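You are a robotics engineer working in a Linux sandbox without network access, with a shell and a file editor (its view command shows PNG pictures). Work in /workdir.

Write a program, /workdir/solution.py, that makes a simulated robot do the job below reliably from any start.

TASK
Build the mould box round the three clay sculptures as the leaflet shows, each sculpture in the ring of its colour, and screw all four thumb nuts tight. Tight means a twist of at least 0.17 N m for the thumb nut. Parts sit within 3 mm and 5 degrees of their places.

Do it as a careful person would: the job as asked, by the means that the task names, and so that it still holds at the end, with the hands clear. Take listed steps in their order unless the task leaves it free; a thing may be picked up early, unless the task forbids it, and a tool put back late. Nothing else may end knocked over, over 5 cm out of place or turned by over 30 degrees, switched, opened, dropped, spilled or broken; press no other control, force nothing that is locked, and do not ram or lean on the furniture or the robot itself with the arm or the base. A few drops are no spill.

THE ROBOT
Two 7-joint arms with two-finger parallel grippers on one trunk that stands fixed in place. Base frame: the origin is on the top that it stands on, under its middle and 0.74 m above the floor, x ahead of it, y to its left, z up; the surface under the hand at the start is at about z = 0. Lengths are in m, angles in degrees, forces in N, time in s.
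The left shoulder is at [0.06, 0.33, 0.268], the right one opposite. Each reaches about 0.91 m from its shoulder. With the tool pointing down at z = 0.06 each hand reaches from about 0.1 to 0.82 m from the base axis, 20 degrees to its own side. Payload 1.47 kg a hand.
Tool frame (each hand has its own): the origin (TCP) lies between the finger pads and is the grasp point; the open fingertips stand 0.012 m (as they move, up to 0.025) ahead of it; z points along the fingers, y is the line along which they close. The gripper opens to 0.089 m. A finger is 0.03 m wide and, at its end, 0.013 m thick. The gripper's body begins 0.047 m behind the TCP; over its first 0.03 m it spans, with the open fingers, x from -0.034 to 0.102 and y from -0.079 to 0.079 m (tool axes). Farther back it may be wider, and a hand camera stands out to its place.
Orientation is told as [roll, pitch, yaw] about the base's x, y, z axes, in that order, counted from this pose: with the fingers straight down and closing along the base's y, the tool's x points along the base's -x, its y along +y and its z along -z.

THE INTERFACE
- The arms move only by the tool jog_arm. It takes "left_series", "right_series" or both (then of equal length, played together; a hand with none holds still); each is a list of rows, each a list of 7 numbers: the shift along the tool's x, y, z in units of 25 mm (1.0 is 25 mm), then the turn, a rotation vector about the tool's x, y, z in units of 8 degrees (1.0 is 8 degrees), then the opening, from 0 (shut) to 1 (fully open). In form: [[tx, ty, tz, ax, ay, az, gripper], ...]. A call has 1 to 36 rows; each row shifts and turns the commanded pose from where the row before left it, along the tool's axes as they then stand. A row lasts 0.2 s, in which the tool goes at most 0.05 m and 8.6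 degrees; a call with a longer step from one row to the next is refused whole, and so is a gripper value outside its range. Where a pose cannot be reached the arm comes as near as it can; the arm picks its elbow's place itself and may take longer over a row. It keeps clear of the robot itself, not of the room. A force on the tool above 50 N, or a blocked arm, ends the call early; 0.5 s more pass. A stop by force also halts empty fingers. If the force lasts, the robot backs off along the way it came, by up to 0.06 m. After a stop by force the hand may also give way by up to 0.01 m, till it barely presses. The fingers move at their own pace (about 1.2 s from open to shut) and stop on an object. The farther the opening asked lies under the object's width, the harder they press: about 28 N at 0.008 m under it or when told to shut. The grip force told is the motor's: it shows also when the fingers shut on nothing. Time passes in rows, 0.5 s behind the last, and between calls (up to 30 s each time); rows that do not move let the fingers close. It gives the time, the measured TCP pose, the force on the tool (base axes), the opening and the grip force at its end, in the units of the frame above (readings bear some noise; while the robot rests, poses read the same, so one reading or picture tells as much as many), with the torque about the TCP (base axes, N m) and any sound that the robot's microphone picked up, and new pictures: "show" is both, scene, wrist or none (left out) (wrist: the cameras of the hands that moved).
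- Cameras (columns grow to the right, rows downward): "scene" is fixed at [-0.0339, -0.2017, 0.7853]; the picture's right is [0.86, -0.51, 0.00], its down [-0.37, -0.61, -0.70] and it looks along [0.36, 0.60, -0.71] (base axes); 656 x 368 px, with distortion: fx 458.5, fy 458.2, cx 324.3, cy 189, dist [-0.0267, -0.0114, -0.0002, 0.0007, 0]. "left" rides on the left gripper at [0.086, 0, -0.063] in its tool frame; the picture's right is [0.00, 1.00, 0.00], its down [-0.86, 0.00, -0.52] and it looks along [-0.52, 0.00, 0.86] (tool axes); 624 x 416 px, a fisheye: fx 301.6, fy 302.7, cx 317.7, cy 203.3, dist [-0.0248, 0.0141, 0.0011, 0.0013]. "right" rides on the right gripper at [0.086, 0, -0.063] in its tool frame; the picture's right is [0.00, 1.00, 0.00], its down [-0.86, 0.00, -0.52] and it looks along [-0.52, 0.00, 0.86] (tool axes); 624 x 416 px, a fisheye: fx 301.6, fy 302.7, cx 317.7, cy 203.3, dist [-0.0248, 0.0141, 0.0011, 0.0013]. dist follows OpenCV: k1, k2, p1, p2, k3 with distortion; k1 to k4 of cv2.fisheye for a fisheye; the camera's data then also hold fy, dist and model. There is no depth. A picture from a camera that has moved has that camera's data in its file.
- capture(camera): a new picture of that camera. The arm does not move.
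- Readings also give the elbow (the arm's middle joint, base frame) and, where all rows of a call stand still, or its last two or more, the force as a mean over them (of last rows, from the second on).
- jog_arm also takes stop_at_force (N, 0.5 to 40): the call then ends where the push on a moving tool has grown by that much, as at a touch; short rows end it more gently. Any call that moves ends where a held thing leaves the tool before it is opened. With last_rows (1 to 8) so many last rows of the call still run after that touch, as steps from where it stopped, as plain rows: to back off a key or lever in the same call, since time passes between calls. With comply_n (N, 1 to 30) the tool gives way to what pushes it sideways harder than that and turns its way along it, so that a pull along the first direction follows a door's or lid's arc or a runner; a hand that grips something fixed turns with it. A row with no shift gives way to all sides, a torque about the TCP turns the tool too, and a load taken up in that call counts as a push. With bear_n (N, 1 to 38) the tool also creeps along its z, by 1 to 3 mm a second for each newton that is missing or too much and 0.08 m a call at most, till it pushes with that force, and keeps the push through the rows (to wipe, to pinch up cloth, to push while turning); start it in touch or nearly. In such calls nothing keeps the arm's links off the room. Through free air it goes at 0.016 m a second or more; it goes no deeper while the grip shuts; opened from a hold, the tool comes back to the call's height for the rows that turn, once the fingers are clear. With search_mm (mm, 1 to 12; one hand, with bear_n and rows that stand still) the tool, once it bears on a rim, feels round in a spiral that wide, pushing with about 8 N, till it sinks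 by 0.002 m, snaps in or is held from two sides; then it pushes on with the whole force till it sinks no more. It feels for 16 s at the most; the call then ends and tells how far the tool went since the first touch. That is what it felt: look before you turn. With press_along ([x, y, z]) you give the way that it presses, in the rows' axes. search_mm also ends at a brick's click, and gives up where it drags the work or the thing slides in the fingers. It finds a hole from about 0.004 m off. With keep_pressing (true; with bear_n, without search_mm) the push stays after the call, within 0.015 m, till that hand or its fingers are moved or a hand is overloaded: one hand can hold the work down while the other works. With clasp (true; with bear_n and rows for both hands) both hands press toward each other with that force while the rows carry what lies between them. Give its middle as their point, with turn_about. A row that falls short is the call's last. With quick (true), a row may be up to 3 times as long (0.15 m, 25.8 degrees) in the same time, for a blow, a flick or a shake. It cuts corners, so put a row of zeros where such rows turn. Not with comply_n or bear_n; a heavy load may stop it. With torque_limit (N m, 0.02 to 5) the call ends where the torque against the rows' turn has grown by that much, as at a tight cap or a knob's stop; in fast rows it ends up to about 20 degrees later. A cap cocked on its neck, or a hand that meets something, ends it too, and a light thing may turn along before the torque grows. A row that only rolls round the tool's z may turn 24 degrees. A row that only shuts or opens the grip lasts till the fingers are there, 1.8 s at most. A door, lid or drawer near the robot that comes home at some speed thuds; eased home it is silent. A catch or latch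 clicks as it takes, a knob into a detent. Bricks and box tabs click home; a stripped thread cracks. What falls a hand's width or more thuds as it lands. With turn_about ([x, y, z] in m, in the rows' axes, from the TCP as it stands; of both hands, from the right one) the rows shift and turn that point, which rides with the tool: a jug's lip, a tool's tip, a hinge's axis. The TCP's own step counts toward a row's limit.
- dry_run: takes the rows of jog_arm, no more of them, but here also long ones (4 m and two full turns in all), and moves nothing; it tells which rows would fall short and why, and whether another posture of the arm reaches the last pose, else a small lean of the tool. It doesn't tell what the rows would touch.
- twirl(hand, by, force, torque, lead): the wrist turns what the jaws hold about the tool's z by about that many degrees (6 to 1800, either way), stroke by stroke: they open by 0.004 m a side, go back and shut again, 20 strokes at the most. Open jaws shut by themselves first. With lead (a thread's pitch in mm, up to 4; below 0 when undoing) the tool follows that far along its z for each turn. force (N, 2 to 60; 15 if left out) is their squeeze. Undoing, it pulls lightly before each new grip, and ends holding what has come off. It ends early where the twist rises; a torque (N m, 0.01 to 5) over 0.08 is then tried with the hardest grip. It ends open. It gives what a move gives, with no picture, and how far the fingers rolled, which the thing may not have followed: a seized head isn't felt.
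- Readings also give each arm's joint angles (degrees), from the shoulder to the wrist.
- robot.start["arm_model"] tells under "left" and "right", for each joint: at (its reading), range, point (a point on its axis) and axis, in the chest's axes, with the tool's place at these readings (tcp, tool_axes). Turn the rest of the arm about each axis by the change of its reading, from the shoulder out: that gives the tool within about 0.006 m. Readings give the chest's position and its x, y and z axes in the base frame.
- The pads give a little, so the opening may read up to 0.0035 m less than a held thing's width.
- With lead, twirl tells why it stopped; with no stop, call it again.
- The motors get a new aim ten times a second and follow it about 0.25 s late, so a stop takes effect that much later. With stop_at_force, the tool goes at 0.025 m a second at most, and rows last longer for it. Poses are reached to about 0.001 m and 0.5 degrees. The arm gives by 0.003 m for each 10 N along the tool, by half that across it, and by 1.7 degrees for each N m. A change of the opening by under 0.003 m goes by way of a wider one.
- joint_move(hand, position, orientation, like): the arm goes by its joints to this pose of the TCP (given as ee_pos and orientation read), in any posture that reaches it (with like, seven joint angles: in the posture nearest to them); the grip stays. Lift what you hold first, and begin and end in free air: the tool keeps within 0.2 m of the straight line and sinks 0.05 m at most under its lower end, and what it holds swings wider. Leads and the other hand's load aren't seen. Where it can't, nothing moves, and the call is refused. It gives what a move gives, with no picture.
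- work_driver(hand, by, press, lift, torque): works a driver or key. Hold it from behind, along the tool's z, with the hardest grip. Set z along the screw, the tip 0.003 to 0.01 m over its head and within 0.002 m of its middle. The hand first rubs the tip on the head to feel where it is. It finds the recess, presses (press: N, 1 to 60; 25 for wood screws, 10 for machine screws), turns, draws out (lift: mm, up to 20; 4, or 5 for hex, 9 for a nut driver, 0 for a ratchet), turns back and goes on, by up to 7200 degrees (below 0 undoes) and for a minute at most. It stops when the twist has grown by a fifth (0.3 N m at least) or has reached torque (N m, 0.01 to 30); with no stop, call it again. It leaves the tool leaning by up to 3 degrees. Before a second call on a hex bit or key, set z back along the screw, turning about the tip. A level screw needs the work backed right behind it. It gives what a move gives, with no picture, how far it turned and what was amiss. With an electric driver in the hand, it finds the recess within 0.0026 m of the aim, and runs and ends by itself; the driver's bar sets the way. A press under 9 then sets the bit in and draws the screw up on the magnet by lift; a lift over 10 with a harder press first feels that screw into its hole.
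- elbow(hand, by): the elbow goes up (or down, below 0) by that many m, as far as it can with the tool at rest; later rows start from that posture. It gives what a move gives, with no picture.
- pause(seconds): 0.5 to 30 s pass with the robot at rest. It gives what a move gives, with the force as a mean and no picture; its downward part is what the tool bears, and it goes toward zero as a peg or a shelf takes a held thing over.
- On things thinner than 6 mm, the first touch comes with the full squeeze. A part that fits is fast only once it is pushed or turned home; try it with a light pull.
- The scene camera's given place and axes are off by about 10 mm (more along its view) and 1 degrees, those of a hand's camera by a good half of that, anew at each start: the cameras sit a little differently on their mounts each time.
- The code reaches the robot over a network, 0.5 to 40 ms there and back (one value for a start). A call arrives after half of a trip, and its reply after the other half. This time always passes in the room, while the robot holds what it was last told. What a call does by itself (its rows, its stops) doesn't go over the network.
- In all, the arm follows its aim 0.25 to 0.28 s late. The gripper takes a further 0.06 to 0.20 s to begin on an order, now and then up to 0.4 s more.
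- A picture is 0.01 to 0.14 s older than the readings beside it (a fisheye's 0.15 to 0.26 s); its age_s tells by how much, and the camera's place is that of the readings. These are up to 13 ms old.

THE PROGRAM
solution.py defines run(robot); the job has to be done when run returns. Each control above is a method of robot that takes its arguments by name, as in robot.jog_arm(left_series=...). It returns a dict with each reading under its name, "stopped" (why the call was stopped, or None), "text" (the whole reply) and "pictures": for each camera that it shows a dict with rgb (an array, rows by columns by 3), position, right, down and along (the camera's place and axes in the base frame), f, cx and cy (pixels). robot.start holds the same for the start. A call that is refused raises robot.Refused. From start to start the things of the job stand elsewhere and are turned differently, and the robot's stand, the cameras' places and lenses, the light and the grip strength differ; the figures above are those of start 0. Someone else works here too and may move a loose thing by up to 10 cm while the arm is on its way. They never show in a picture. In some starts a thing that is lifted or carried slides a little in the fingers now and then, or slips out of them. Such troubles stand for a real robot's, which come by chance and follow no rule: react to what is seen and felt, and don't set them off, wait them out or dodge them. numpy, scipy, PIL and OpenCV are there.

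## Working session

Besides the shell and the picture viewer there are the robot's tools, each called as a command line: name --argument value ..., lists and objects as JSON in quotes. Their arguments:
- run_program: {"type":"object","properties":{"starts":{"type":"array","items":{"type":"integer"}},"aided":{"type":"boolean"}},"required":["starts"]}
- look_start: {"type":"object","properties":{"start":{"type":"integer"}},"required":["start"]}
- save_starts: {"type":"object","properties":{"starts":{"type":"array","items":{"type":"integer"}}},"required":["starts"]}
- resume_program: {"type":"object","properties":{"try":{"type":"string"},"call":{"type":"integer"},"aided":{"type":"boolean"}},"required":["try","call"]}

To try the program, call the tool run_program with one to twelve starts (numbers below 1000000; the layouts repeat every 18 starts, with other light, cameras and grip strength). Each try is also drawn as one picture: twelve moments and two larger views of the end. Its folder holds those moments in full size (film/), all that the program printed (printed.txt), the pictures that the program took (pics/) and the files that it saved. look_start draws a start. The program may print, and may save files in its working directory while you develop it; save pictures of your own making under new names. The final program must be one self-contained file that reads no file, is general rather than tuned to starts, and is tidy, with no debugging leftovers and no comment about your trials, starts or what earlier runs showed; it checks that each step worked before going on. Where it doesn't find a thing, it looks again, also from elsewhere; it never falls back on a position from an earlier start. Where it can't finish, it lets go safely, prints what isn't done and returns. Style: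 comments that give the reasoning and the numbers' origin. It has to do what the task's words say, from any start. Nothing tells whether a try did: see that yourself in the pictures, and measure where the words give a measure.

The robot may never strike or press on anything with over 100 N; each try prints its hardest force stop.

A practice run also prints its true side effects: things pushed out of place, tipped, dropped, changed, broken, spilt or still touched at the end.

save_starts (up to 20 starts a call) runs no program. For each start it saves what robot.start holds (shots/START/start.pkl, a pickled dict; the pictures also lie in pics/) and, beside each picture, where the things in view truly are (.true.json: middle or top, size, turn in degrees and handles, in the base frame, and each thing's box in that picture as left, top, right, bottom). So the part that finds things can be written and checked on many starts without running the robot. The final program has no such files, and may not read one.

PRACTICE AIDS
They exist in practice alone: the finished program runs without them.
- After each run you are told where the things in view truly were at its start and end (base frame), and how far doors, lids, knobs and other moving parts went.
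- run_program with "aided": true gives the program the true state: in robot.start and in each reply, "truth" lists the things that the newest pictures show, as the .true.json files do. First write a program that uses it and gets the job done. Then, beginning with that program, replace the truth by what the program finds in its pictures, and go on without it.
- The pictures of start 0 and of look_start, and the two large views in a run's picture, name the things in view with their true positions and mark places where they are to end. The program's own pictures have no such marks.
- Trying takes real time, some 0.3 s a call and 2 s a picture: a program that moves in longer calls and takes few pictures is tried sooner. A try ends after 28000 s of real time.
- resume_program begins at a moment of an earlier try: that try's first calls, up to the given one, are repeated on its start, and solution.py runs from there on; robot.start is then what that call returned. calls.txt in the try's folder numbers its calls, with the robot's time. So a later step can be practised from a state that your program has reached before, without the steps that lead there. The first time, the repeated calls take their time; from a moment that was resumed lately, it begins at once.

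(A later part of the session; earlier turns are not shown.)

```bash
cd /workdir/dev; sed -n 330,630p src/g*.py
```

```text
        hand, scene = self.hand, self.scene
        room = scene.room(part)

        def easiest(seats):
            places = [place_of(seat) @ inverse(held) for seat in seats]
            efforts = [hand.strain(place) + room.tightness(place, grasp) for place in places]
            return [seats[i] for i in np.argsort(efforts)[:1] if np.isfinite(efforts[i])]

        aside = table_seats(part.kind, hand_pose((0, 0, 0), 0) @ held, scene.free_spots(part, room))
        for seat in easiest([origin] + scene.holders(part)) + easiest(aside) + [None]:
            part.last_seen = apply(hand.pose @ held, part.kind.middle)
            if not hand.holds(grasp):
                return
            if seat is None:
                hand.follow(straight(hand.aim, shifted(hand.aim, -hand.aim[2, 3] * Z), 10), stop_at_force=3)
                return
            with contextlib.suppress(Setback):
                return self.deliver(part, held, seat, grasp._replace(tool=inverse(held)))

    def pass_over(self, part, held, air, grasp):
        """Has the right hand take the part in mid-air and roll it upright."""
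        hand, idle, kind = self.hand, self.idle, part.kind
        held = self.carry(part, held, air)
        hand.go(straight(hand.aim, place_of(air) @ inverse(held)))
        idle.asked = kind.side_grip.opening
        idle.go(idle.way(idle.aim, offered(back=100), 180) + straight(offered(back=100), offered(back=45)))
        if idle.feel(offered(), force=4, still=2) or idle.set_grip(0) or not idle.holds(kind.side_grip):
            raise Setback(f"the right hand did not get hold of the {kind.name}")
        held = squared(inverse(idle.pose) @ hand.pose @ held, inverse(offered()) @ place_of(air))
        self.passing = True
        hand.set_grip(grasp.opening)
        hand.go(straight(hand.aim, shifted(hand.aim, 30 * Z), 10) + straight(
            shifted(hand.aim, 30 * Z), shifted(hand.aim, (kind.size / 2 + 30) * Z)))
        idle.go([offered(roll) for roll in range(6, kind.flop + 1, 6)], still=3)
        part.put(min((idle.pose @ held @ A for A in kind.same), key=tilt_of))

    def take_back(self, part, seats):
        """Grips the part in the right hand from above. Returns the plan for it
        and the part's pose in the tool frame."""
        for _ in range(3):
            if not self.idle.holds(part.kind.side_grip):
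                break
            plan = self.choose(part, seats)
            try:
                self.hover(part, plan.grasp)
                held = self.pick(part, plan.grasp)
                self.passing = False
                return plan, held
            except Setback:
                self.blocked.append(place_of(part) @ plan.grasp.entry)
                self.withdraw(plan.grasp.opening)
        raise Setback(f"the {part.kind.name} could not be taken back from the right hand")

    def dismiss(self, part):
        """Opens the right hand and stows it; a part that it alone holds is set down first."""
        idle, level = self.idle, self.idle.aim
        if self.passing and idle.holds(part.kind.side_grip):
            idle.feel(shifted(level, -level[2, 3] * Z), force=3)
        self.passing = False
        idle.set_grip(part.kind.side_grip.opening)
        if angle_between(level[:3, 2], Y) < 10:
            back = level @ pose(-100 * Z)
            idle.go(straight(idle.aim, level, 15) + straight(level, back, 15) + straight(back, offered(90, 100)))
        self.stow()

    def transfer(self, part, seats):
        """Takes the part to a seat or, failing that, to a rest. Returns which."""
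        hand, held = self.hand, None
        hand.unwind()
        _, grasp, seat = self.choose(part, seats)
        tried = place_of(part) @ grasp.entry
        try:
            if not self.hover(part, grasp):
                raise Setback(f"the {part.kind.name} is not where it was")
            origin = Seat(part.carrier, part.offset, STEM if part.carrier else 0)
            held = self.pick(part, grasp)
            tried = place_of(seat) @ grasp.tool
            part.lose()
            if seat.lead is None:
                try:
                    self.pass_over(part, held, seat, grasp)
                    (_, grasp, seat), held = self.take_back(part, seats)
                    tried = place_of(seat) @ grasp.tool
                finally:
                    part.lose()
                    self.dismiss(part)
            self.deliver(part, held, seat, grasp)
        except Setback:
            # A slip says nothing against the pose; anything else does.
            if held is None or hand.opening > 2:
                self.blocked.append(tried)
            if held is not None:
                self.put_back(part, held, origin, grasp)
            raise
        finally:
            self.withdraw(grasp.opening)
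        done = any(seat is goal for goal in seats)
        if done or part.kind.period:
            self.inspect(part, seat, 2.5 if done else 4)
        else:
            # At a rest a round part may have rolled, sunk or righted itself.
            part.lose()
        return seat

    def prop_up(self, part):
        """A wall that has toppled against another in the rack leaves no room for a finger
        between them. Pinching the two together stands it up on the rack's top, from where it
        sticks out above the other. Returns whether that was done."""
        hand, scene, plan = self.hand, self.scene, None
        for other in scene.racked(part):
            points = apply(inverse(place_of(other)) @ place_of(part), part.kind.surface)
            height = min(points[:, 2].max(), 80) - 15
            crest = points[points[:, 2] > height]
            if np.abs(crest[:, 1]).min() < 8 and np.abs(crest[:, 1]).max() < 25:
                middle = np.clip(crest[:, 0].mean(), -35, 35), 5 * np.sign(points[:, 1].mean()), height
                plan = self.plan(other, pinches([middle], [Y, -Y], 20, [0], 10),
                                 [Seat(None, place_of(other), 0)], scene.room(other, part))
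                break
        if not plan:
            return False
        try:
            self.hover(other, plan.grasp)
            tool = place_of(other) @ plan.grasp.tool
            # It only swings in while its foot is lifted; two short lifts keep the other wall in its slot.
            for _ in range(2):
                if not hand.line_up(tool, within=0.9):
                    break
                hand.set_grip(0)
                hand.follow(straight(hand.aim, shifted(hand.aim, (SLOT - 3) * Z), 3), still=3)
                hand.feel(tool, force=2.5, step=1.5)
                hand.set_grip(plan.grasp.opening)
        finally:
            self.withdraw(plan.grasp.opening)
        return True

    def shove(self, part):
        """Moves a part that cannot be gripped toward the open, in a way not tried before."""
        hand, floor = self.hand, self.scene.floor()
        for tool, shift, on_top in shoves(hand, self.scene.room(part), part.kind, place_of(part)):
            if any(top == on_top and angle_between(shift, other) < 20 and norm(tool[:3, 3] - at) < 30
                   for at, other, top in self.shoved):
                continue
            way = hand.way(hand.aim, raised(tool, OVER_LOOSE), floor)
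            if hand.can_follow(way + [tool] + straight(tool, shifted(tool, shift))):
                break
        else:
            self.shoved.clear()
            return
        self.shoved.append((tool[:3, 3], shift, on_top))
        hand.set_grip(0)
        hand.go(way)
        try:
            touched = not hand.line_up(tool, within=0.9) or hand.settle(shifted(tool, -15 * on_top * Z), 2)
            if touched and on_top:
                hand.follow(straight(hand.aim, shifted(hand.aim, shift), norm(shift) / 30),
                            bear_n=2.5, stop_at_force=2 * TOUCH)
            elif not touched:
                # No part takes over 1 N to slide, but a wooden stand might go at 3 N.
                hand.feel(shifted(hand.aim, shift), force=2.2, step=5)
        finally:
            self.withdraw(0)

    def park(self):
        """Leaves the hand open, high above the work."""
        hand = self.hand
        hand.follow(straight(hand.aim, raised(hand.aim, self.scene.floor() + 70)))

    # ------------------------------------------------------------ screwing

    def stroke_ends(self):
        """The twists between which the upright hand can roll where it is."""
        hand = self.hand
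        return [next((twist for twist in np.linspace(most, hand.twist, 11)
                      if hand.can_follow(hand.rolling(twist, 20))), hand.twist) for most in (-30, -330)]

    def run_down(self):
        """Turns the nut between the fingers clockwise, in long strokes, till it bears."""
        hand, turned = self.hand, 0
        first, last = self.stroke_ends()
        needed = 360 * THREAD / PITCH
        while first - last > 45 and turned < needed + 900:
            if hand.twist - last < 45:
                hand.set_grip(NUT_OPENING)
                hand.go(hand.rolling(first, 23.9))
            hand.set_grip(0)
            if abs(hand.opening - NUT_WIDTH) > 3.5:
                raise Setback("the thumb nut is not between the fingers")
            # A light push starts the thread. Fast strokes stop late, so the last turn is slower.
            options = {"bear_n": 3} if turned < 200 else {}
            turned += hand.twist - last
            if hand.follow(hand.rolling(last, 23.9 if turned < needed - 360 else 10), torque_limit=0.12, **options):
                return

    def tighten(self, nut, seat):
        hand = self.hand
        # The fingers keep their height, and still cover the nut when it is down.
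        grip = place_of(seat)[:3, 3] + fingertip(NUT_WIDTH) * Z
        twist = next((t for t in (-180, -150, -210, -120, -240, -90, -270) if hand.can_follow(
            hand.way(hand.aim, hand.upright(grip, t), self.scene.floor(), coarse=4))), None)
        if twist is None:
            raise Setback("the thumb nut is out of reach of the upright hand")
        grip, hand.asked = hand.upright(grip, twist), NUT_OPENING + 4
        try:
            hand.go(hand.way(hand.aim, shifted(grip, 20 * Z), self.scene.floor()))
            if not hand.line_up(grip) or hand.feel(grip):
                raise Setback("the fingers touched something above the thumb nut")
            self.run_down()
            for _ in range(4):
                reply = hand.note(self.robot.twirl(hand=hand.side, by=1080, force=20, torque=TIGHT, lead=PITCH))
                hand.aim, stopped = hand.pose, reply["stopped"] or ""
                if stopped:
                    break
        finally:
            self.withdraw(NUT_OPENING + 4)
        if "twist" not in stopped and "too hard" not in stopped:
            raise Setback(f"the thumb nut did not get tight ({stopped})")
        self.inspect(nut, seat._replace(offset=shifted(seat.offset, -THREAD * Z)), 2)

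    # ------------------------------------------------------------ the leaflet's steps

    def fit_part(self, part, seats, may_wait):
        """Gets the part into one of the seats, whatever happens on the way, and
        returns that seat. Returns None if it is hemmed in and may wait."""
        unsure, hemmed_in, propped, self.blocked, self.shoved = False, False, 0, [], []
        for attempt in range(MOST_GOES):
            try:
                if hemmed_in:
                    hemmed_in = False
                    propped = propped + 1 if propped < 2 and self.prop_up(part) else 0
                    if not propped:
                        if may_wait:
                            return None
                        self.shove(part)
                seat = self.look_again(part, seats, attempt) if unsure or not part.known else None
                if not part.known:
                    raise Lost(f"the {part.kind.name} was not found")
                if not any(seat is goal for goal in seats):
                    seat, unsure = self.transfer(part, seats), False
                if any(seat is goal for goal in seats):
                    if part.kind is NUT:
                        self.tighten(part, seat)
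                    return seat
            except Setback as setback:
                print(f"{part.kind.name}: {setback}")
                unsure, hemmed_in = True, isinstance(setback, HemmedIn)
        raise Lost(f"the {part.kind.name} could not be fitted")

    def fill(self, kind, carrier, places, lead):
        """Puts a part of this kind in each of the places, the easiest first. One
        that is hemmed in waits till the others are out of its way."""
        waiting, put_off = self.scene.of_kind(kind), []
        seats = [Seat(carrier, T @ A, lead) for T in places for A in kind.same]

        def rank(part):
            return part in put_off, part.known and self.effort(kind, place_of(part), seats, self.scene.room(part))

        while waiting:
            part = min(waiting, key=rank)
            seat = self.fit_part(part, seats, len(waiting) > 1 and part not in put_off)
            if seat is None:
                put_off.append(part)
                continue
            waiting.remove(part)
            taken = apply(seat.offset, kind.middle)
            seats = [other for other in seats if norm(apply(other.offset, kind.middle) - taken) > 10]

    def steps(self):
        """The leaflet's steps as (kind, what it goes on, places there, lead)."""
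        base, frame = self.scene.base, self.scene.of_kind(FRAME)[0]
        sculptures = ((ACORN, "brown"), (PUMPKIN, "orange"), (COTTAGE, "red"))
        return [*((kind, base, [pose((*RINGS[ring][0], PLATE_TOP))], PEG_HEIGHT) for kind, ring in sculptures),
                (POST, base, [pose((*rod, PLATE_TOP), yaw) for rod, yaw in RODS.items()], ROD_TOP - PLATE_TOP),
                (SHORT_WALL, base, [pose((x, 0, PLATE_TOP), 90) for x in (-78, 78)], POST_TOP - PLATE_TOP),
                (LONG_WALL, base, [pose((0, y, PLATE_TOP)) for y in (-52, 52)], POST_TOP - PLATE_TOP),
                (FRAME, base, [pose((0, 0, POST_TOP))], ROD_TOP - POST_TOP),
                (NUT, base, [pose((*rod, FRAME_TOP + THREAD)) for rod in RODS], ROD_TOP - FRAME_TOP - THREAD),
                (FUNNEL, frame, [pose((*FUNNEL_HOLE, 8 - STEM))], STEM),
                (PIN, frame, [pose((*PIN_HOLE, 8 - STEM))], STEM)]


def run(robot):
    job = Job(robot)
    steps = job.steps()
    try:
        job.prepare()
        while steps:
            job.fill(*steps[0])
            del steps[0]
        print("The mould box is built.")
    except (Lost, Setback, robot.Refused) as trouble:
        print(f"Stopped, as {trouble}. Not done: {', '.join(step[0].name for step in steps)}.")
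    job.park()
```

```bash
cd /workdir/dev; cat src/b*.py
```

```text
# ---------------------------------------------------------------- the gripper

FULL_OPENING = 89.0
DOWN = np.diag([-1.0, 1.0, -1.0])      # tool axes at orientation zero
CAMERA_PLACE = np.array([86.0, 0, -63])
# Boxes in the tool frame, measured from the side with the other hand's camera.
HAND_BODY = [((-27, -52, -150), (27, 52, -45)),         # motor housing
             ((-9, -85, -90), (9, 85, -44)),            # knuckles
             ((-58, -18, -120), (-27, 18, -75))]        # box on its back
HAND_CAMERA = ((27, -16, -125), (108, 16, -58))


def fingertip(opening):
    """How far the fingertips stand ahead of the TCP. They swing on 55 mm links,
    from 12 mm when open to 24.3 mm when shut."""
    return np.sqrt(55 ** 2 - (opening / 2 - 9) ** 2) - 30


def finger_boxes(opening, width=None):
    """Fingers and their links; with `width`, all they sweep in closing on it."""
    width = opening if width is None else width
    tip, boxes = fingertip(width), []
    for x, outer, z0, z1 in ((15.5, 14, tip - 50, tip), (14, 33, tip - 78, tip - 46)):
        boxes.append(((-x, width / 2, z0), (x, opening / 2 + outer, z1)))
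        boxes.append(((-x, -opening / 2 - outer, z0), (x, -width / 2, z1)))
    return boxes


@functools.lru_cache(maxsize=None)
def finger_points(opening, width):
    return np.vstack([box_surface(box, 5) for box in finger_boxes(opening, width)])


HAND_CORNERS = np.vstack([corners(box) for box in HAND_BODY + [HAND_CAMERA]])
HAND_POINTS = np.vstack([box_surface(box, 11) for box in HAND_BODY + [HAND_CAMERA]]
                        + [lathe_surface([(48, -290), (48, -150)], 16)])


# ---------------------------------------------------------------- the kit
# Sizes are the kit's own, measured with the calibrated hand camera. Each part's
# origin is the middle of its underside.

PLATE_TOP = 14.0
ROD_TOP = 114.0
ROD_RADIUS = 2.5
# Each rod with the turn that points its post's two grooves along the walls.
RODS = {(-78, -52): 0, (78, -52): 90, (78, 52): 180, (-78, 52): -90}
POST_TOP = PLATE_TOP + 80
FRAME_TOP = POST_TOP + 8
PEG_HEIGHT = 10.0
# Ring colour: its middle (where the peg is) and its radius.
RINGS = {"red": ((-38, 2), 23.35), "orange": ((16, -20), 15.33), "brown": ((42, 22), 15.33)}
RING_HEIGHT = 14.2
FUNNEL_HOLE, PIN_HOLE = (52, -26), (-52, 26)
STEM = 20.0                # funnel and pin reach this far below the frame's top
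THREAD = 4.5               # height above the frame at which a nut meets the thread
PITCH = 0.8                # M5
SLOT = 15.0                # depth of the rack's slots


class Grasp(typing.NamedTuple):
    tool: np.ndarray           # the hand's pose in the part's frame
    width: float
    opening: float             # the gap that the fingers come with
    cost: float = 0
    dip: float = 0             # how far they may go on, though they brush what the part lies on
    slant: np.ndarray = None   # from `tool` to where they close, if that is to turn the part

    @property
    def entry(self):
        return self.tool if self.slant is None else self.tool @ self.slant


def pinches(middles, axes, width, reaches, play, cost=0.0, dip=0.0):
    """Grasps that close along `axes` on a part `width` thick at `middles`, from
    every side, with the fingertips going `reaches` past that point. The first
    reach is the firmest; `play` is the gap left beside each finger."""
    grasps = []
    for middle, y, (rank, reach), angle in itertools.product(
            middles, axes, enumerate(reaches), np.arange(0, 360, 7.5)):
        z = turn(angle * y) @ (X if abs(y[2]) > 0.5 else -Z)
        tool = pose(middle + (reach - fingertip(width)) * z, axes=np.c_[np.cross(y, z), y, z])
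        grasps.append(Grasp(tool, width, min(width + 2 * play, FULL_OPENING), cost + rank, dip))
    return grasps


def round_pinches(height, width, reaches, play=8, cost=0.0):
    return pinches([(0, 0, height)], circle(1, 0, 24), width, reaches, play, cost)


def side_grip(middle, y, z, width):
    """A grasp that comes along z and closes along y, for the level right hand."""
    tool = pose(middle + (12 - fingertip(width)) * z, axes=np.c_[np.cross(y, z), y, z])
    return Grasp(tool, width, width + 20)


def half_turn(axis, height):
    """The pose that turns a part over about a level axis at this height."""
    return pose((0, 0, 2 * height), axes=turn(180 * unit(axis)))


def edge(points, way, eye):
    """Points of an edge running along `way`, and the direction across it."""
    return points, unit(np.cross(way, points - eye))


def rim(at, radius, z, eye, n):
    return edge(circle(radius, z, n, at), np.cross(Z, circle(1, 0, n)), eye)


class Kind:
    """A sort of thing. `body` is the convex hull of what shows in its colour,
    a little inset for bevelled edges; `surface` is all of it, and `blocks` are
    boxes that hide what lies behind it."""

    same = [np.eye(4)]         # turns that leave it just as it was
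    alike = [np.eye(4)]        # turns that leave only its outline as it was
    period = 360               # turn about its own z after which the outline repeats
    tilts = {}
    side_grip, flop = None, 90     # how the right hand takes it, and the roll that rights it when fallen

    def __init__(self, name, colour, body, surface, grasps=(), blocks=None):
        self.name, self.colour, self.body, self.surface = name, colour, body, surface
        self.grasps = grasps
        self.blocks = blocks or [(surface.min(0), surface.max(0))]
        self.middle = (body.min(0) + body.max(0)) / 2
        self.size = norm(np.ptp(surface, axis=0))

    def grasps_at(self, T):
        """The grasps for a part that stands or lies at T."""
        return self.grasps

    def rough_grasps_at(self, T):
        """Further ones, good only for moving it aside."""
        return []

    def outline(self, eye, spacing):
        return silhouette(self.body, eye, spacing)

    def features(self, eye, spacing):
        """What a picture from `eye` should show, as (cue, points, across)."""
        return [(self.colour, *self.outline(eye, spacing))]


class RoundKind(Kind):
    """`profile` is the main part, as (radius, height); it shows the kind's colour
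    between the heights `coloured`. `foot` and `stalk` are narrower parts at its ends.
    `tilts` has each tilt at which it comes to rest on a flat, and from how much
    further over it settles back there."""

    same = [pose(yaw=yaw) for yaw in range(0, 360, 15)]
    period = 0

    def __init__(self, name, colour, profile, grasps, tilts, coloured=(-1, 99), foot=(), stalk=(), bore=0):
        self.shape = np.array([*foot, *profile, *stalk])
        super().__init__(name, colour, lathe(profile), lathe_surface(self.shape), grasps)
        self.tilts, self.coloured, self.bore = tilts, coloured, bore
        self.ends = [(cue, lathe(end)) for cue, end in (("step", foot), ("stalk", stalk)) if end]

    def rough_grasps_at(self, T):
        """Pinches from any side. Those with a corner of the pads let the hand
        lean further over a low part."""
        points, grasps = apply(T, self.surface), []
        middle = points.mean(0)
        depth = np.clip(middle[2] - points[:, 2].min() - 3, 3, 10)
        for y in circle(1, 0, 48):
            along = (points - middle) @ y
            centre = middle + (along.min() + along.max()) / 2 * y
            grasps += pinches([centre], [y], round(np.ptp(along)), [depth, 2], 5, 3)
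        return [grasp._replace(tool=inverse(T) @ grasp.tool @ pose(x * X), cost=grasp.cost + abs(x) / 2)
                for grasp in grasps for x in (0, -9, 9)]

    def features(self, eye, spacing):
        on, out = self.outline(eye, spacing)
        plain = (on[:, 2] < self.coloured[0]) | (on[:, 2] > self.coloured[1])
        found = [(self.colour, on[~plain], out[~plain]), ("step", on[plain], out[plain])]
        # The stalk's colour blurs away when it is under four pixels (1.3 spacings) wide.
        found += [(cue, *silhouette(end, eye, spacing)) for cue, end in self.ends if cue != "stalk" or spacing < 3.8]
        for z, side in zip(self.shape[[0, -1], 1], (-1, 1)):
            if self.bore and side * unit(eye - z * Z)[2] > 0.5:
                found.append(("step", *rim((0, 0), self.bore, z, eye, 12)))
        shown = [self.shows(points, eye) for _, points, _ in found]
        return [(cue, points[these], out[these]) for (cue, points, out), these in zip(found, shown)]

    def shows(self, points, eye):
        """Which of its own points the part does not hide."""
        rays = points[:, None] + unit(eye - points)[:, None] * np.arange(2, self.size, 2)[:, None]
        radius = np.interp(rays[..., 2], self.shape[:, 1], self.shape[:, 0], 0, 0)
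        return (norm(rays[..., :2]) > radius - 0.5).all(1)


class PostKind(Kind):
    """A post has a groove, 5.4 wide and 5 deep, in its +x and its +y face."""

    same = [np.eye(4), half_turn(X + Y, 40)]
    alike = [pose(yaw=yaw) for yaw in (0, 90, 180, 270)]
    period = 90
    side_grip = side_grip((0, 0, 9), Y, X, 22)

    def __init__(self):
        box, axes = ((-11, -11, 0), (11, 11, 80)), [X, Y, -X, -Y]
        grasps = (pinches([(0, 0, 64)], axes, 22, [14, 8, 3], 7)
                  + pinches([(0, 0, z) for z in (48, 32, 16)], axes, 22, [8, 3], 7, 3))
        super().__init__("corner post", "dark", corners(box, (0.2, 0.2, 0.35)), box_surface(box), grasps)

    def features(self, eye, spacing):
        found = super().features(eye, spacing)
        ends = [z for z, faces in ((0, eye[2] < -20), (80, eye[2] > 100)) if faces]
        for out, side in ((X, Y), (Y, X)):
            lips = [11 * out + s * side for s in (-2.7, 2.7)]
            if unit(eye - self.middle - 11 * out) @ out > 0.35:
                points = np.array([lip + z * Z for lip in lips for z in range(8, 80, 8)])
                found.append(("step", *edge(points, Z, eye)))
            for z in ends:
                flanks = np.array([lip - depth * out + z * Z for lip in lips for depth in (1.5, 2.5, 3.5)])
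                floor = np.array([6 * out + s * side + z * Z for s in (-1.5, 0, 1.5)])
                found += [("step", *edge(flanks, out, eye)), ("step", *edge(floor, side, eye))]
        return found


class WallKind(Kind):
    """Walls are pinched by their faces; one that lies flat, across its edges."""

    same = [np.eye(4), pose(yaw=180), half_turn(X, 40), half_turn(Y, 40)]
    period = 180

    def __init__(self, name, colour, length):
        box, faces, end = ((-length / 2, -2.5, 0), (length / 2, 2.5, 80)), [Y, -Y], length / 2 - 14
        grasps = pinches([(0, 0, 70)], faces, 5, [12], 8)
        grasps += pinches([(x, 0, z) for x in (-24, 24) for z in (70, 10)] + [(0, 0, 10)], faces, 5, [12], 8, 3)
        grasps += pinches([(x, 0, z) for x in (-end, end) for z in (66, 14)], faces, 5, [10], 8, 6)
        # On the rack's top, a wall stands out only 15 mm above those in the slots.
        grasps += pinches([(x, 0, 75) for x in (-24, 0, 24)], faces, 5, [5], 8, 7)
        # The rounded fingertips ride up over an edge unless they have all of its 5 mm.
        # Held far from its middle, it swings down and out of them.
        for x in (0, -end / 2, end / 2, -end, end):
            grasps += pinches([(x, 0, 40)], [Z, -Z], 80, [-0.5], 8, 8 + (x / 18) ** 2, dip=3.3)
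        super().__init__(name, colour, corners(box, (0.6, 0.08, 0.2)), box_surface(box), grasps)
        self.side_grip = side_grip((10 - length / 2, 0, 40), Y, X, 5)
        # All that it may fill in the rack, where it tips by 4 degrees when leant on.
        self.sway = Kind(name, colour, *[box_surface(np.add(box, [(-3, -7, 0), (3, 7, 3)]))] * 2)

    def grasps_at(self, T):
        """There is seldom room to lean the hand as far as a leaning wall, so
        that is also pinched with the pads more upright, and righted by them."""
        lean = 90 - min(angle_between(T[:3, 1], Z), angle_between(T[:3, 1], -Z))
        if not 10 < lean < 75:
            return self.grasps
        up, pivot = T[:3, 1] * np.sign(T[2, 1]), (fingertip(5) - 11) * Z
        grasps = list(self.grasps)
        for grasp, angle in itertools.product(self.grasps, (min(lean, 50), lean / 2)):
            axes = T[:3, :3] @ grasp.tool[:3, :3]
            if grasp.width == 5 and axes[2, 2] < 0:
                # The hand keeps to the open side; the finger behind the wall clears its top by 4 mm.
                spin, slope = turn(angle * unit(np.cross(Z, up)) @ axes), np.tan(np.radians(angle))
                aside = (1 + 4 * slope) * np.sign(up @ axes[:, 1]) * Y
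                grasps.append(grasp._replace(opening=15 + 28 * slope, cost=grasp.cost + angle / 8,
                                             slant=pose(pivot + spin @ (aside - pivot), axes=spin)))
        return grasps


class FrameKind(Kind):
    """The clamp frame also shows the edges of its window and of its holes."""

    alike = [np.eye(4), pose(yaw=180)]
    period = 180
    side_grip, flop = side_grip((0, -52, 4), Z, Y, 8), 180
    WINDOW = np.array([(-66, -40), (-66, 14), (-40, 14), (-40, 40),
                       (66, 40), (66, -14), (38, -14), (38, -40)], float)
    HOLES = {FUNNEL_HOLE: 6.0, PIN_HOLE: 3.5, **{rod: 3.3 for rod in RODS}}

    def __init__(self):
        bars = [((-90, -64, 0), (90, -40, 8)), ((-90, 40, 0), (90, 64, 8)),
                ((-90, -40, 0), (-66, 40, 8)), ((66, -40, 0), (90, 40, 8)),
                ((-66, 14, 0), (-40, 40, 8)), ((38, -40, 0), (66, -14, 8))]
        grasps = pinches([(0, 52, 4), (0, -52, 4)], [Y, -Y], 24, [6, 2], 9)
        grasps += pinches([(78, 13, 4), (-78, -13, 4)], [X, -X], 24, [6, 2], 9, 5)
        super().__init__("clamp frame", "pink", corners(((-90, -64, 0), (90, 64, 8))),
                         np.vstack([box_surface(bar) for bar in bars]), grasps, bars)

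    def outline(self, eye, spacing):
        outer, outer_out = silhouette(self.body, eye, spacing)
        on, way = along_loop(np.c_[self.WINDOW, np.zeros(8)], spacing)
        out = np.cross(way, Z)
        # A window side that faces the eye ends at its far edge, others at the near one.
        on[:, 2] = 8 * ((np.sum(out * (eye - on), axis=1) > 0) != (eye[2] > 4))
        return np.vstack([outer, on]), np.vstack([outer_out, out])

    def features(self, eye, spacing):
        return super().features(eye, spacing) + [
            ("step", *rim(at, radius, 8 * (eye[2] > 4), eye, 8 if at in RODS else 32))
            for at, radius in self.HOLES.items()]


class BaseKind(Kind):
    """The base shows its plate's upper edge, the rods and the rings."""

    alike = [np.eye(4), pose(yaw=180)]
    period = 180
    EDGE = np.array([(-1, -1, 0), (1, -1, 0), (1, 1, 0), (-1, 1, 0)]) * (103, 76.85, 0)

    def __init__(self):
        plate = ((-103, -77, 0), (103, 77, PLATE_TOP))
        rods = [((x - 2.5, y - 2.5, PLATE_TOP), (x + 2.5, y + 2.5, ROD_TOP)) for x, y in RODS]
        pegs = [((x - 3, y - 3, PLATE_TOP), (x + 3, y + 3, PLATE_TOP + PEG_HEIGHT))
                for (x, y), _ in RINGS.values()]
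        super().__init__("base", "steel", corners(plate),
                         np.vstack([box_surface(box) for box in [plate] + rods + pegs]), blocks=[plate])

    def outline(self, eye, spacing):
        on, way = along_loop(self.EDGE, spacing)
        out = np.cross(way, Z)
        # The edge is chamfered, so it shows lower on the sides that face away.
        on[:, 2] = PLATE_TOP - np.where(np.sum(out * (eye - on), axis=1) > 0, 0.25, 1.2)
        return on, out

    def features(self, eye, spacing):
        on, out = self.outline(eye, spacing)
        rods = np.array([(x, y, z) for x, y in RODS for z in np.arange(ROD_TOP - 2, 25, -4)])
        return ([("step", *edge(on, np.cross(Z, out), eye)), ("rod", *edge(rods, Z, eye))]
                + [("ring", *rim(at, radius, RING_HEIGHT, eye, 32)) for at, radius in RINGS.values()])


class StandKind(Kind):
    """A wooden stand. It is found by the parts that it `holds`, as (kind, pose),
    and followed by the far edges of its first box."""

    def __init__(self, name, boxes, holds):
        surface = np.vstack([box_surface(box) for box in boxes])
        super().__init__(name, None, surface, surface, blocks=boxes)
        self.holds = holds

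    def features(self, eye, spacing):
        top = corners(self.blocks[0])[[1, 5, 7, 3]]
        on, way = along_loop(top, spacing)
        far = np.sum(np.cross(way, Z) * (eye - on), axis=1) < 0
        return [("step", *edge(on[far], way[far], eye))]


BASE, FRAME, POST = BaseKind(), FrameKind(), PostKind()
SHORT_WALL = WallKind("short wall", "amber", 91)
LONG_WALL = WallKind("long wall", "blue", 143)
ACORN = RoundKind("acorn", "tan",
                  [(10.5, 0.5), (13.2, 4.5), (13.8, 11), (13.1, 17), (12.4, 22), (10.5, 27), (8.4, 31.2),
                   (4.4, 35), (0.5, 37.7)], round_pinches(12, 27.5, [9, 6, 3]), {0: 15, 97: 30}, coloured=(15, 99))
PUMPKIN = RoundKind("pumpkin", "orange",
                    [(9.5, 0.4), (13.4, 4), (15.9, 8), (16.7, 14), (15.1, 20), (11.4, 24), (8, 25.2)],
                    round_pinches(14, 33.5, [10, 7, 4]), {0: 24, 90: 15, 136: 0}, stalk=[(2.6, 26.2), (2.5, 33)])
COTTAGE = RoundKind("cottage", "red", [(26.1, 31.4), (25.7, 36), (24.1, 42), (19, 48), (9, 55)],
                    round_pinches(33, 51, [13, 8]), {0: 24, 80: 20, 180: 0},
                    foot=[(20, 0), (20.5, 8), (19, 20), (16, 31)])
NUT = RoundKind("thumb nut", "yellow", [(11.8, 4.7), (12, 6), (12, 12.6), (11.5, 14)],
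                round_pinches(9.5, 24.5, [7.5, 4.5, 2], 7) + round_pinches(6.5, 24.5, [2.5], 7, 4),
                {0: 30, 42: 15, 90: 15, 180: 0}, foot=[(6.5, 0), (6.5, 4.6)], bore=2.4)
FUNNEL = RoundKind("funnel", "yellow", [(7.9, 18.8), (13, 31), (17.8, 41.2), (18.2, 48), (18.4, 54.1)],
                   round_pinches(50, 39, [11, 6]) + round_pinches(5, 10.6, [4], 8, 6),
                   {76: 30, 180: 0}, foot=[(5.3, 0), (5.3, 18.7)])
PIN = RoundKind("depth pin", "green", [(6.8, 20), (7.7, 21.5), (7.8, 36), (6.2, 38.1)],
                round_pinches(29, 16, [8, 4, 1]), {90: 30, 180: 0}, coloured=(0, 37),
                foot=[(2, 0), (2.9, 1.2), (2.9, 19.9)])

TRAY = StandKind("tray",
                 [((-100, -90, 0), (100, 90, 8)), ((-50, -80, 8), (-20, -50, 30)), ((32, -78, 8), (58, -52, 30))],
                 [(POST, pose((x, 65, 8))) for x in (-78, -26, 26, 78)]
                 + [(NUT, pose((x, 2, 8))) for x in (-84, -27, 30, 87)]
                 + [(FUNNEL, pose((-34.5, -64.5, 12))), (PIN, pose((45.5, -64.5, 12)))])
RACK = StandKind("rack", [((-84.8, -78.2, 0), (84.8, 78.2, 20))],
                 [(kind, pose((0, y, 5))) for kind, y in
                  ((SHORT_WALL, -63), (SHORT_WALL, -21), (LONG_WALL, 21), (LONG_WALL, 63))])
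TRESTLE = StandKind("trestle", [((-34, -66, 0), (-22, 66, 14)), ((22, -66, 0), (34, 66, 14))],
                    [(FRAME, pose((0, 0, 14)))])
# The robot's own: one under each shoulder and one under the scene camera.
COLUMN = Kind("column", None, *[lathe_surface([(72, 340)], 1.5)] * 2, blocks=[((-60, -60, 0), (60, 60, 340))])
```

```bash
cd /workdir/dev; cat src/f*.py; cat t15.py devlib.py | head -120
```

```text
# ---------------------------------------------------------------- what is where

GOOD_SUPPORT = 0.45        # right fits agree at 0.55 or more, wrong ones at under 0.4


def table_seats(kind, T, spots, cost=0):
    """Seats on the table at these spots, with the part tilted as at T and turned any way."""
    T = shifted(T, -apply(T, kind.middle) * (1, 1, 0) - apply(T, kind.surface)[:, 2].min() * Z)
    return [Seat(None, pose(spot, yaw) @ T, 0, cost) for spot in spots for yaw in range(0, 360, 30)]


def air_seats(kind, T):
    """Seats in mid-air where the right hand can take a part that has fallen over, to T."""
    if kind.side_grip is None or tilt_of(T) < 30:
        return []
    return [Seat(None, offered() @ inverse(kind.side_grip.tool) @ A @ B, None, 4)
            for A in kind.alike for B in kind.same]


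def short_of(seats, others, lift, cost):
    """Seats `lift` above the `others`, from which a part settles into the given ones."""
    return [Seat(other.carrier, shifted(other.offset, lift * Z), max(other.lead - lift, 0), cost, seat)
            for seat, other in zip(seats, others)]


class Thing:
    """A part or a stand. It moves with its carrier, if it has one; its offset
    is None while its place is not known."""

    def __init__(self, kind, carrier=None, offset=None):
        self.kind, self.carrier, self.offset = kind, carrier, offset
        self.last_seen = None

    @property
    def known(self):
        return self.offset is not None and (self.carrier is None or self.carrier.known)

    @property
    def whereabouts(self):
        """Where its middle is, or last was."""
        return apply(place_of(self), self.kind.middle) if self.known else self.last_seen

    def put(self, T, carrier=None):
        self.carrier = carrier
        self.offset = T if carrier is None else inverse(place_of(carrier)) @ T
        self.last_seen = apply(T, self.kind.middle)

    def lose(self):
        self.last_seen, self.carrier, self.offset = self.whereabouts, None, None


class Scene:
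    """All things of the kit, and what the pictures have shown of them."""

    def __init__(self, columns, wrist):
        self.base, self.tray, self.rack, self.trestle = (Thing(kind) for kind in (BASE, TRAY, RACK, TRESTLE))
        stands = [self.tray, self.rack, self.trestle]
        self.things = [self.base, *stands, Thing(ACORN), Thing(PUMPKIN), Thing(COTTAGE)]
        self.things += [Thing(kind, stand, offset) for stand in stands for kind, offset in stand.kind.holds]
        self.columns = [(COLUMN, pose((*at[:2], 0))) for at in columns]
        self.wrist, self.leaflet = wrist, None
        self.bare, self.strange = None, np.zeros((0, 3))

    def of_kind(self, kind):
        return [thing for thing in self.things if thing.kind is kind]

    def group(self, thing):
        return alone(thing.kind) + [(t.kind, t.offset) for t in self.things if t.carrier is thing]

    def others(self, *these):
        """(kind, pose) of what is known, without these things and their riders."""
        return self.columns + [(t.kind, place_of(t)) for t in self.things
                               if t.known and t not in these and t.carrier not in these]

    def room(self, *parts):
        """The room for handling these parts, whose own spots count as within the kit."""
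        things = [apply(T, kind.surface) for kind, T in self.others(*parts)]
        spots = [apply(place_of(part), part.kind.surface) * (1, 1, 0) for part in parts if part.known]
        return Room(np.vstack(things + spots), self.strange, self.backdrop, self.wrist)

    def floor(self):
        """A height at which everything on the table is cleared with room to spare."""
        tops = [apply(T, kind.surface[::5])[:, 2].max() for kind, T in self.others() if kind is not COLUMN]
        return max([ROD_TOP] + tops) + 16

    def backdrop(self, points):
        """The leaflet's height at these points. It is too pale to be found, but
        leans back by 30 degrees from 45 mm or more behind the tray's posts, and
        reaches along to the base."""
        if self.leaflet is None:
            return np.zeros(points.shape[:-1])
        back, along = np.moveaxis(points[..., :2] - self.leaflet, -1, 0)
        return np.clip(back, 0, 170) * np.tan(np.radians(60)) * (along > -150) * (along < 350)

    def refit(self, views, thing, hiders=()):
        """Sharpens the pose of a thing that is about where it was, with the help of what
        rides on it or else without. Returns whether it is there, or None if out of sight."""
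        group, hiders = self.group(thing), self.others(thing) + list(hiders)
        riders = [(kind, place_of(thing) @ offset) for kind, offset in group[1:]]
        for group, hiders in [(group, hiders), (group[:1], hiders + riders)][:len(group)]:
            found = fit(views, group, place_of(thing), hiders, (3, 3, 0, 0, 0, 1.5), (10, 5, 3, 2))
            if found.points >= 20 and found.support >= GOOD_SUPPORT:
                thing.put(found.pose, thing.carrier)
                return True
        return None if found.points < 20 else False

    def find(self, views, thing):
        """Searches the whole table for an upright thing with its riders."""
        group, others = self.group(thing), self.others(thing)
        if any(kind.colour for kind, _ in group):
            turns = FRAME.alike if thing.kind in (BASE, TRESTLE) else [np.eye(4)]
            found = best_of(fit(views, group, T @ A, others) for T in Table(views).search(group) for A in turns)
            if found.support >= GOOD_SUPPORT and found.points >= 40:
                thing.put(found.pose)
                return True
        return False

    def survey(self, views):
        """Brings all that stands on the table up to date. A part that has left
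        its place may lie anyhow, and is hunted for when its turn comes."""
        for thing in self.things:
            if thing.carrier is None and (not thing.known or self.refit(views, thing) is False):
                if thing.kind.grasps and thing.last_seen is not None:
                    thing.lose()
                else:
                    self.find(views, thing)
        if self.tray.known and self.leaflet is None:
            posts = apply(place_of(self.tray), [offset[:3, 3] for kind, offset in TRAY.holds if kind is POST])
            self.leaflet = np.array([posts[:, 0].max() + 45, posts[:, 1].mean()])
        # What is neither bare table nor close to a thing of ours is strange.
        spots, room = Table.SPOTS.reshape(-1, 3), self.room()
        self.bare = (Table(views).layer("bare", 0) > 0.6).ravel()
        strange = ~self.bare & (room.grown[2][room.cells(spots)] < 4)
        self.strange = spots[ndimage.binary_opening(strange.reshape(Table.SPOTS.shape[:2]), np.ones((3, 3))).ravel()]

    def racked(self, part):
        """If the part is a wall, the others that stand in the rack."""
        return [t for t in self.things if t.carrier is self.rack and t is not part and isinstance(part.kind, WallKind)]

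    def leaning_poses(self, part):
        """Where a wall may have toppled against one in the rack, which hides much of it."""
        poses = []
        for other, side, lean in itertools.product(self.racked(part), (-1, 1), (0, 8, 16, 24, 33, 42)):
            slope = np.radians(lean)
            foot = side * (5.5 + min((80 - SLOT) * np.tan(slope), 80 * np.sin(slope)))
            poses.append(place_of(other) @ pose((0, foot, SLOT), axes=turn(side * lean * X)))
        return poses

    def hunt(self, views, part):
        """Looks for a part that may lie anyhow, first near where it last was."""
        kind, known, room = part.kind, self.others(part), self.room(part)
        near = place_of(self.base)[:3, 3] if part.last_seen is None else part.last_seen

        def doubt(T):
            """A part lies on something, mostly as on a flat, and seldom far off."""
            points = apply(T, kind.surface[::3])
            gap = np.min(points[:, 2] - room.height(points))
            askew = min((abs(tilt_of(T) - tilt) for tilt in kind.tilts), default=0) > 0.1
            return min(abs(gap), 6) / 50 + 0.07 * askew + max(norm(T[:3, 3] - near) - 250, 0) / 1500

        # The leaflet has pictures of all parts, in their colours.
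        lumps = [middle for middle in Table(views).lumps(kind, known) if self.backdrop(middle) < 40]
        # A wall must not be fitted to the edges of its twin.
        known += [(kind.sway, place_of(other)) for other in self.racked(part) if other.kind is kind]
        fits = [fit(views, alone(kind), T, known, ANYHOW, (8, 5, 3, 2)) for T in self.leaning_poses(part)]
        fits = [f for f in fits if f.points > 80]
        for middle in sorted(lumps, key=lambda p: norm(p - near))[:5]:
            if any(f.support > 0.7 and f.points > 40 for f in fits):
                break
            fits += fits_anyhow(views, kind, middle, np.median(room.height(middle + circle(6, 0))), known)
        found = best_of(fits, doubt)
        if found.support - doubt(found.pose) < GOOD_SUPPORT - 0.1:
            return False
        if kind.period:
            part.put(min((found.pose @ A for A in kind.same), key=lambda T: round(tilt_of(T) / 30)))
        else:
            part.put(shifted(pointing(found.pose[:3, 2]), found.pose[:3, 3]))
        return True

    def free_spots(self, part, room):
        """Bare places on the table with space round them, nearest to the part first."""
        spots = Table.SPOTS.reshape(-1, 3)
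        free = self.bare & (room.height(spots) == 0) & ~room.away[room.cells(spots)]
        free = np.pad(np.uint8(free).reshape(Table.SPOTS.shape[:2]), 1)
        space = cv2.distanceTransform(free, cv2.DIST_L2, 3)[1:-1, 1:-1].ravel() * Table.CELL
        wide = np.flatnonzero((space > part.kind.size / 2 + 12) & (spots[:, 0] > 70))
        chosen = []
        for spot in spots[wide[np.argsort(norm(spots[wide] - part.whereabouts) - 2.5 * np.minimum(space[wide], 60))]]:
            if len(chosen) < 16 and all(norm(spot - other) > 45 for other in chosen):
                chosen.append(spot)
        return chosen

    def holders(self, part):
        """Seats for the part in the free slots of the rack and holes of the tray."""
        kind = part.kind
        if isinstance(kind, WallKind):
            stand, lead, fitting = self.rack, SLOT, (kind, LONG_WALL)
        else:
            stand, lead, fitting = self.tray, STEM, (kind,) if kind in (FUNNEL, PIN) else ()
        taken = [t.offset[:3, 3] for t in self.things if t.carrier is stand and t is not part]
        return [Seat(stand, T @ A, lead) for held, T in stand.kind.holds for A in kind.same
                if stand.known and held in fitting and all(norm(T[:3, 3] - at) > 10 for at in taken)]

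    def rests(self, part, spots):
        """Places to put a part down and grip it anew: a list of those where it will
        stand upright, then lists of those where it is ever further from that."""
        kind = part.kind
        rests = [self.holders(part)]
        if kind in (FUNNEL, PIN):
            # A stem that is halfway in its hole slides home, which spares the fingers the rim.
            rests[0] += short_of(rests[0], rests[0], 8, 4)
        if kind in (POST, FRAME):
            rests[0] += [seat for A in kind.same for seat in table_seats(kind, A, spots, cost=4)]
        # A round part rights itself from a slight tilt and a slight height, which
        # is as near as the leaning hand may get.
        for tilt, most in kind.tilts.items():
            slanted = {slant: table_seats(kind, pose(axes=turn((tilt + slant) * X)), spots)
                       for slant in (0, most / 2, most)}
            seats = [seat for slant, lift in itertools.product(slanted, (0, 5, 10))
                     for seat in short_of(slanted[0], slanted[slant], lift, slant / 3 + lift / 2)]
            if tilt == 0:
                rests[0] += seats
            elif tilt < tilt_of(place_of(part)) - 20:
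                rests.append(seats)
        return rests
from vt import *
import sys
# offline planning from a stored look: run n KIND
def job_at(run,n,start):
    rd=pickle.load(open(f'/workdir/shots/{start%18}/start.pkl','rb'))
    class R:
        start=rd
        def dry_run(s,**k): return {'text':'every row'}
    j=Job(R()); L=looks(run); x=L[n]; th=j.scene.things
    for t,(name,T,c) in zip(th,x['things']):
        if T is None: t.carrier=t.offset=None
        elif c is None: t.put(T)
    for t,(name,T,c) in zip(th,x['things']):
        if T is not None and c: t.put(T,[u for u in th if u.kind.name==c][0])
    ns=[m for m in sorted(L) if m<=n][-7:]; vs=[LV(run,m) for m in ns]; j.scene.bare=(Table(vs).layer("bare", 0) > 0.6).ravel()
    posts = apply(place_of(j.scene.tray), [offset[:3, 3] for kind, offset in TRAY.holds if kind is POST]); j.scene.leaflet=np.array([posts[:, 0].max() + 45, posts[:, 1].mean()])
    return j
def seats_of(j,kind):
    k,carrier,places,lead=[s for s in j.steps() if s[0] is kind][0]
    return [Seat(carrier,T@A,lead) for T in places for A in kind.same]
def show(j,part,seats):
    t=time.time()
    try: p=j.choose(part,seats)
    except Setback as e: print(e,round(time.time()-t,1)); return
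    print(part.kind.name,round(p.cost,1),'goal' if any(p.seat is s for s in seats) else f'rest {place_of(p.seat)[:3,3].round()} tilt {tilt_of(place_of(p.seat)):.0f}','w',p.grasp.width,j.hand.polar(place_of(part)@p.grasp.entry).round(),j.hand.polar(place_of(p.seat)@p.grasp.tool).round(),round(time.time()-t,1))
    return p
if __name__=='__main__':
    run,n,kind=sys.argv[1],int(sys.argv[2]),globals()[sys.argv[3]]
    j=job_at(run,n,int(run.split('start')[1])); part=j.scene.of_kind(kind)[int(sys.argv[4]) if sys.argv[4:] else 0]; seats=seats_of(j,kind)
    for i in range(4):
        p=show(j,part,seats)
        if not p or any(p.seat is s for s in seats): break
        part.put(place_of(p.seat),p.seat.carrier)


import pickle as _pk, time as _time
np.set_printoptions(suppress=True, precision=2, linewidth=220)
_log = open('log.txt', 'w')
def log(*a): print(*a, file=_log, flush=True)
class Spy:
    """dev only: logs every call"""
    def __init__(s, robot, n=0): s.r = robot; s.start = robot.start; s.Refused = robot.Refused; s.n = n; s.truth = None
    def __getattr__(s, name):
        f = getattr(s.r, name)
        def call(**k):
            r = f(**k); s.n += 1
            if r.get('truth') is not None: s.truth = r['truth']
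            side = k.get('hand') or ('left' if 'left_series' in k else 'right' if 'right_series' in k else None)
            o = ' '.join((f'{a[0].upper()}{len(b)}' if a.endswith('series') else f'{a[:6]}={b}') for a, b in k.items())
            if name == 'capture': log(f'  #{s.n} capture {k["camera"]}')
            elif name == 'dry_run': log(f'  #{s.n} dry {o}', r['text'][:300].replace('\n', ' | '))
            else:
                side = side or s.side
                s.side = side
                g = lambda key: np.array(r[side + '_' + key])
                log(f'  #{s.n} {r["clock"]:.0f}s {name[:5]} {o} p{(g("ee_pos")*1000).round(1)} o{g("orientation")} F{np.array(r.get(side+"_mean force", g("ft_force"))).round(1)} T{g("wrist_torque")} w{g("gripper_width")*1000:.1f} g{g("gripper_force")}',
                    ('STOP ' + r['stopped'].split('; the comm')[0].replace('the force on the tool changed by as much as was asked','force')) if r['stopped'] else '',
                    {a: b for a, b in r.items() if a not in ('stopped', 'text', 'clock', 'pictures', 'truth', 'chest position', 'chest axes') and a.split('_', 1)[-1] not in ('ee_pos', 'orientation', 'ft_force', 'wrist_torque', 'gripper_width', 'gripper_force', 'joint angles', 'elbow', 'mean force') and 'joints allow' not in a and not a.startswith('stopped in')} or '')
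            return r
        return call
def snap(hand, name):
    r = hand.robot.capture(camera=hand.side)
    _pk.dump(dict(pic=r['pictures'][hand.side], truth=r.get('truth'), p=hand.pose[:3, 3] / 1000, R=hand.pose[:3, :3], w=hand.opening / 1000), open(name + '.pkl', 'wb'))
    return r.get('truth')
def tr(truth, name, k=0):
    t = [t for t in truth if t['name'] == name][k]
    return np.array([*t['centre'][:2], t['foot_top_z'][0]]) * 1000, t['yaw']
def show_truth(truth, *names):
    for t in truth or []:
        if not names or t['name'] in names: log('    truth', t['name'], t['centre'], t['yaw'], t['tilt'], t['foot_top_z'])
```

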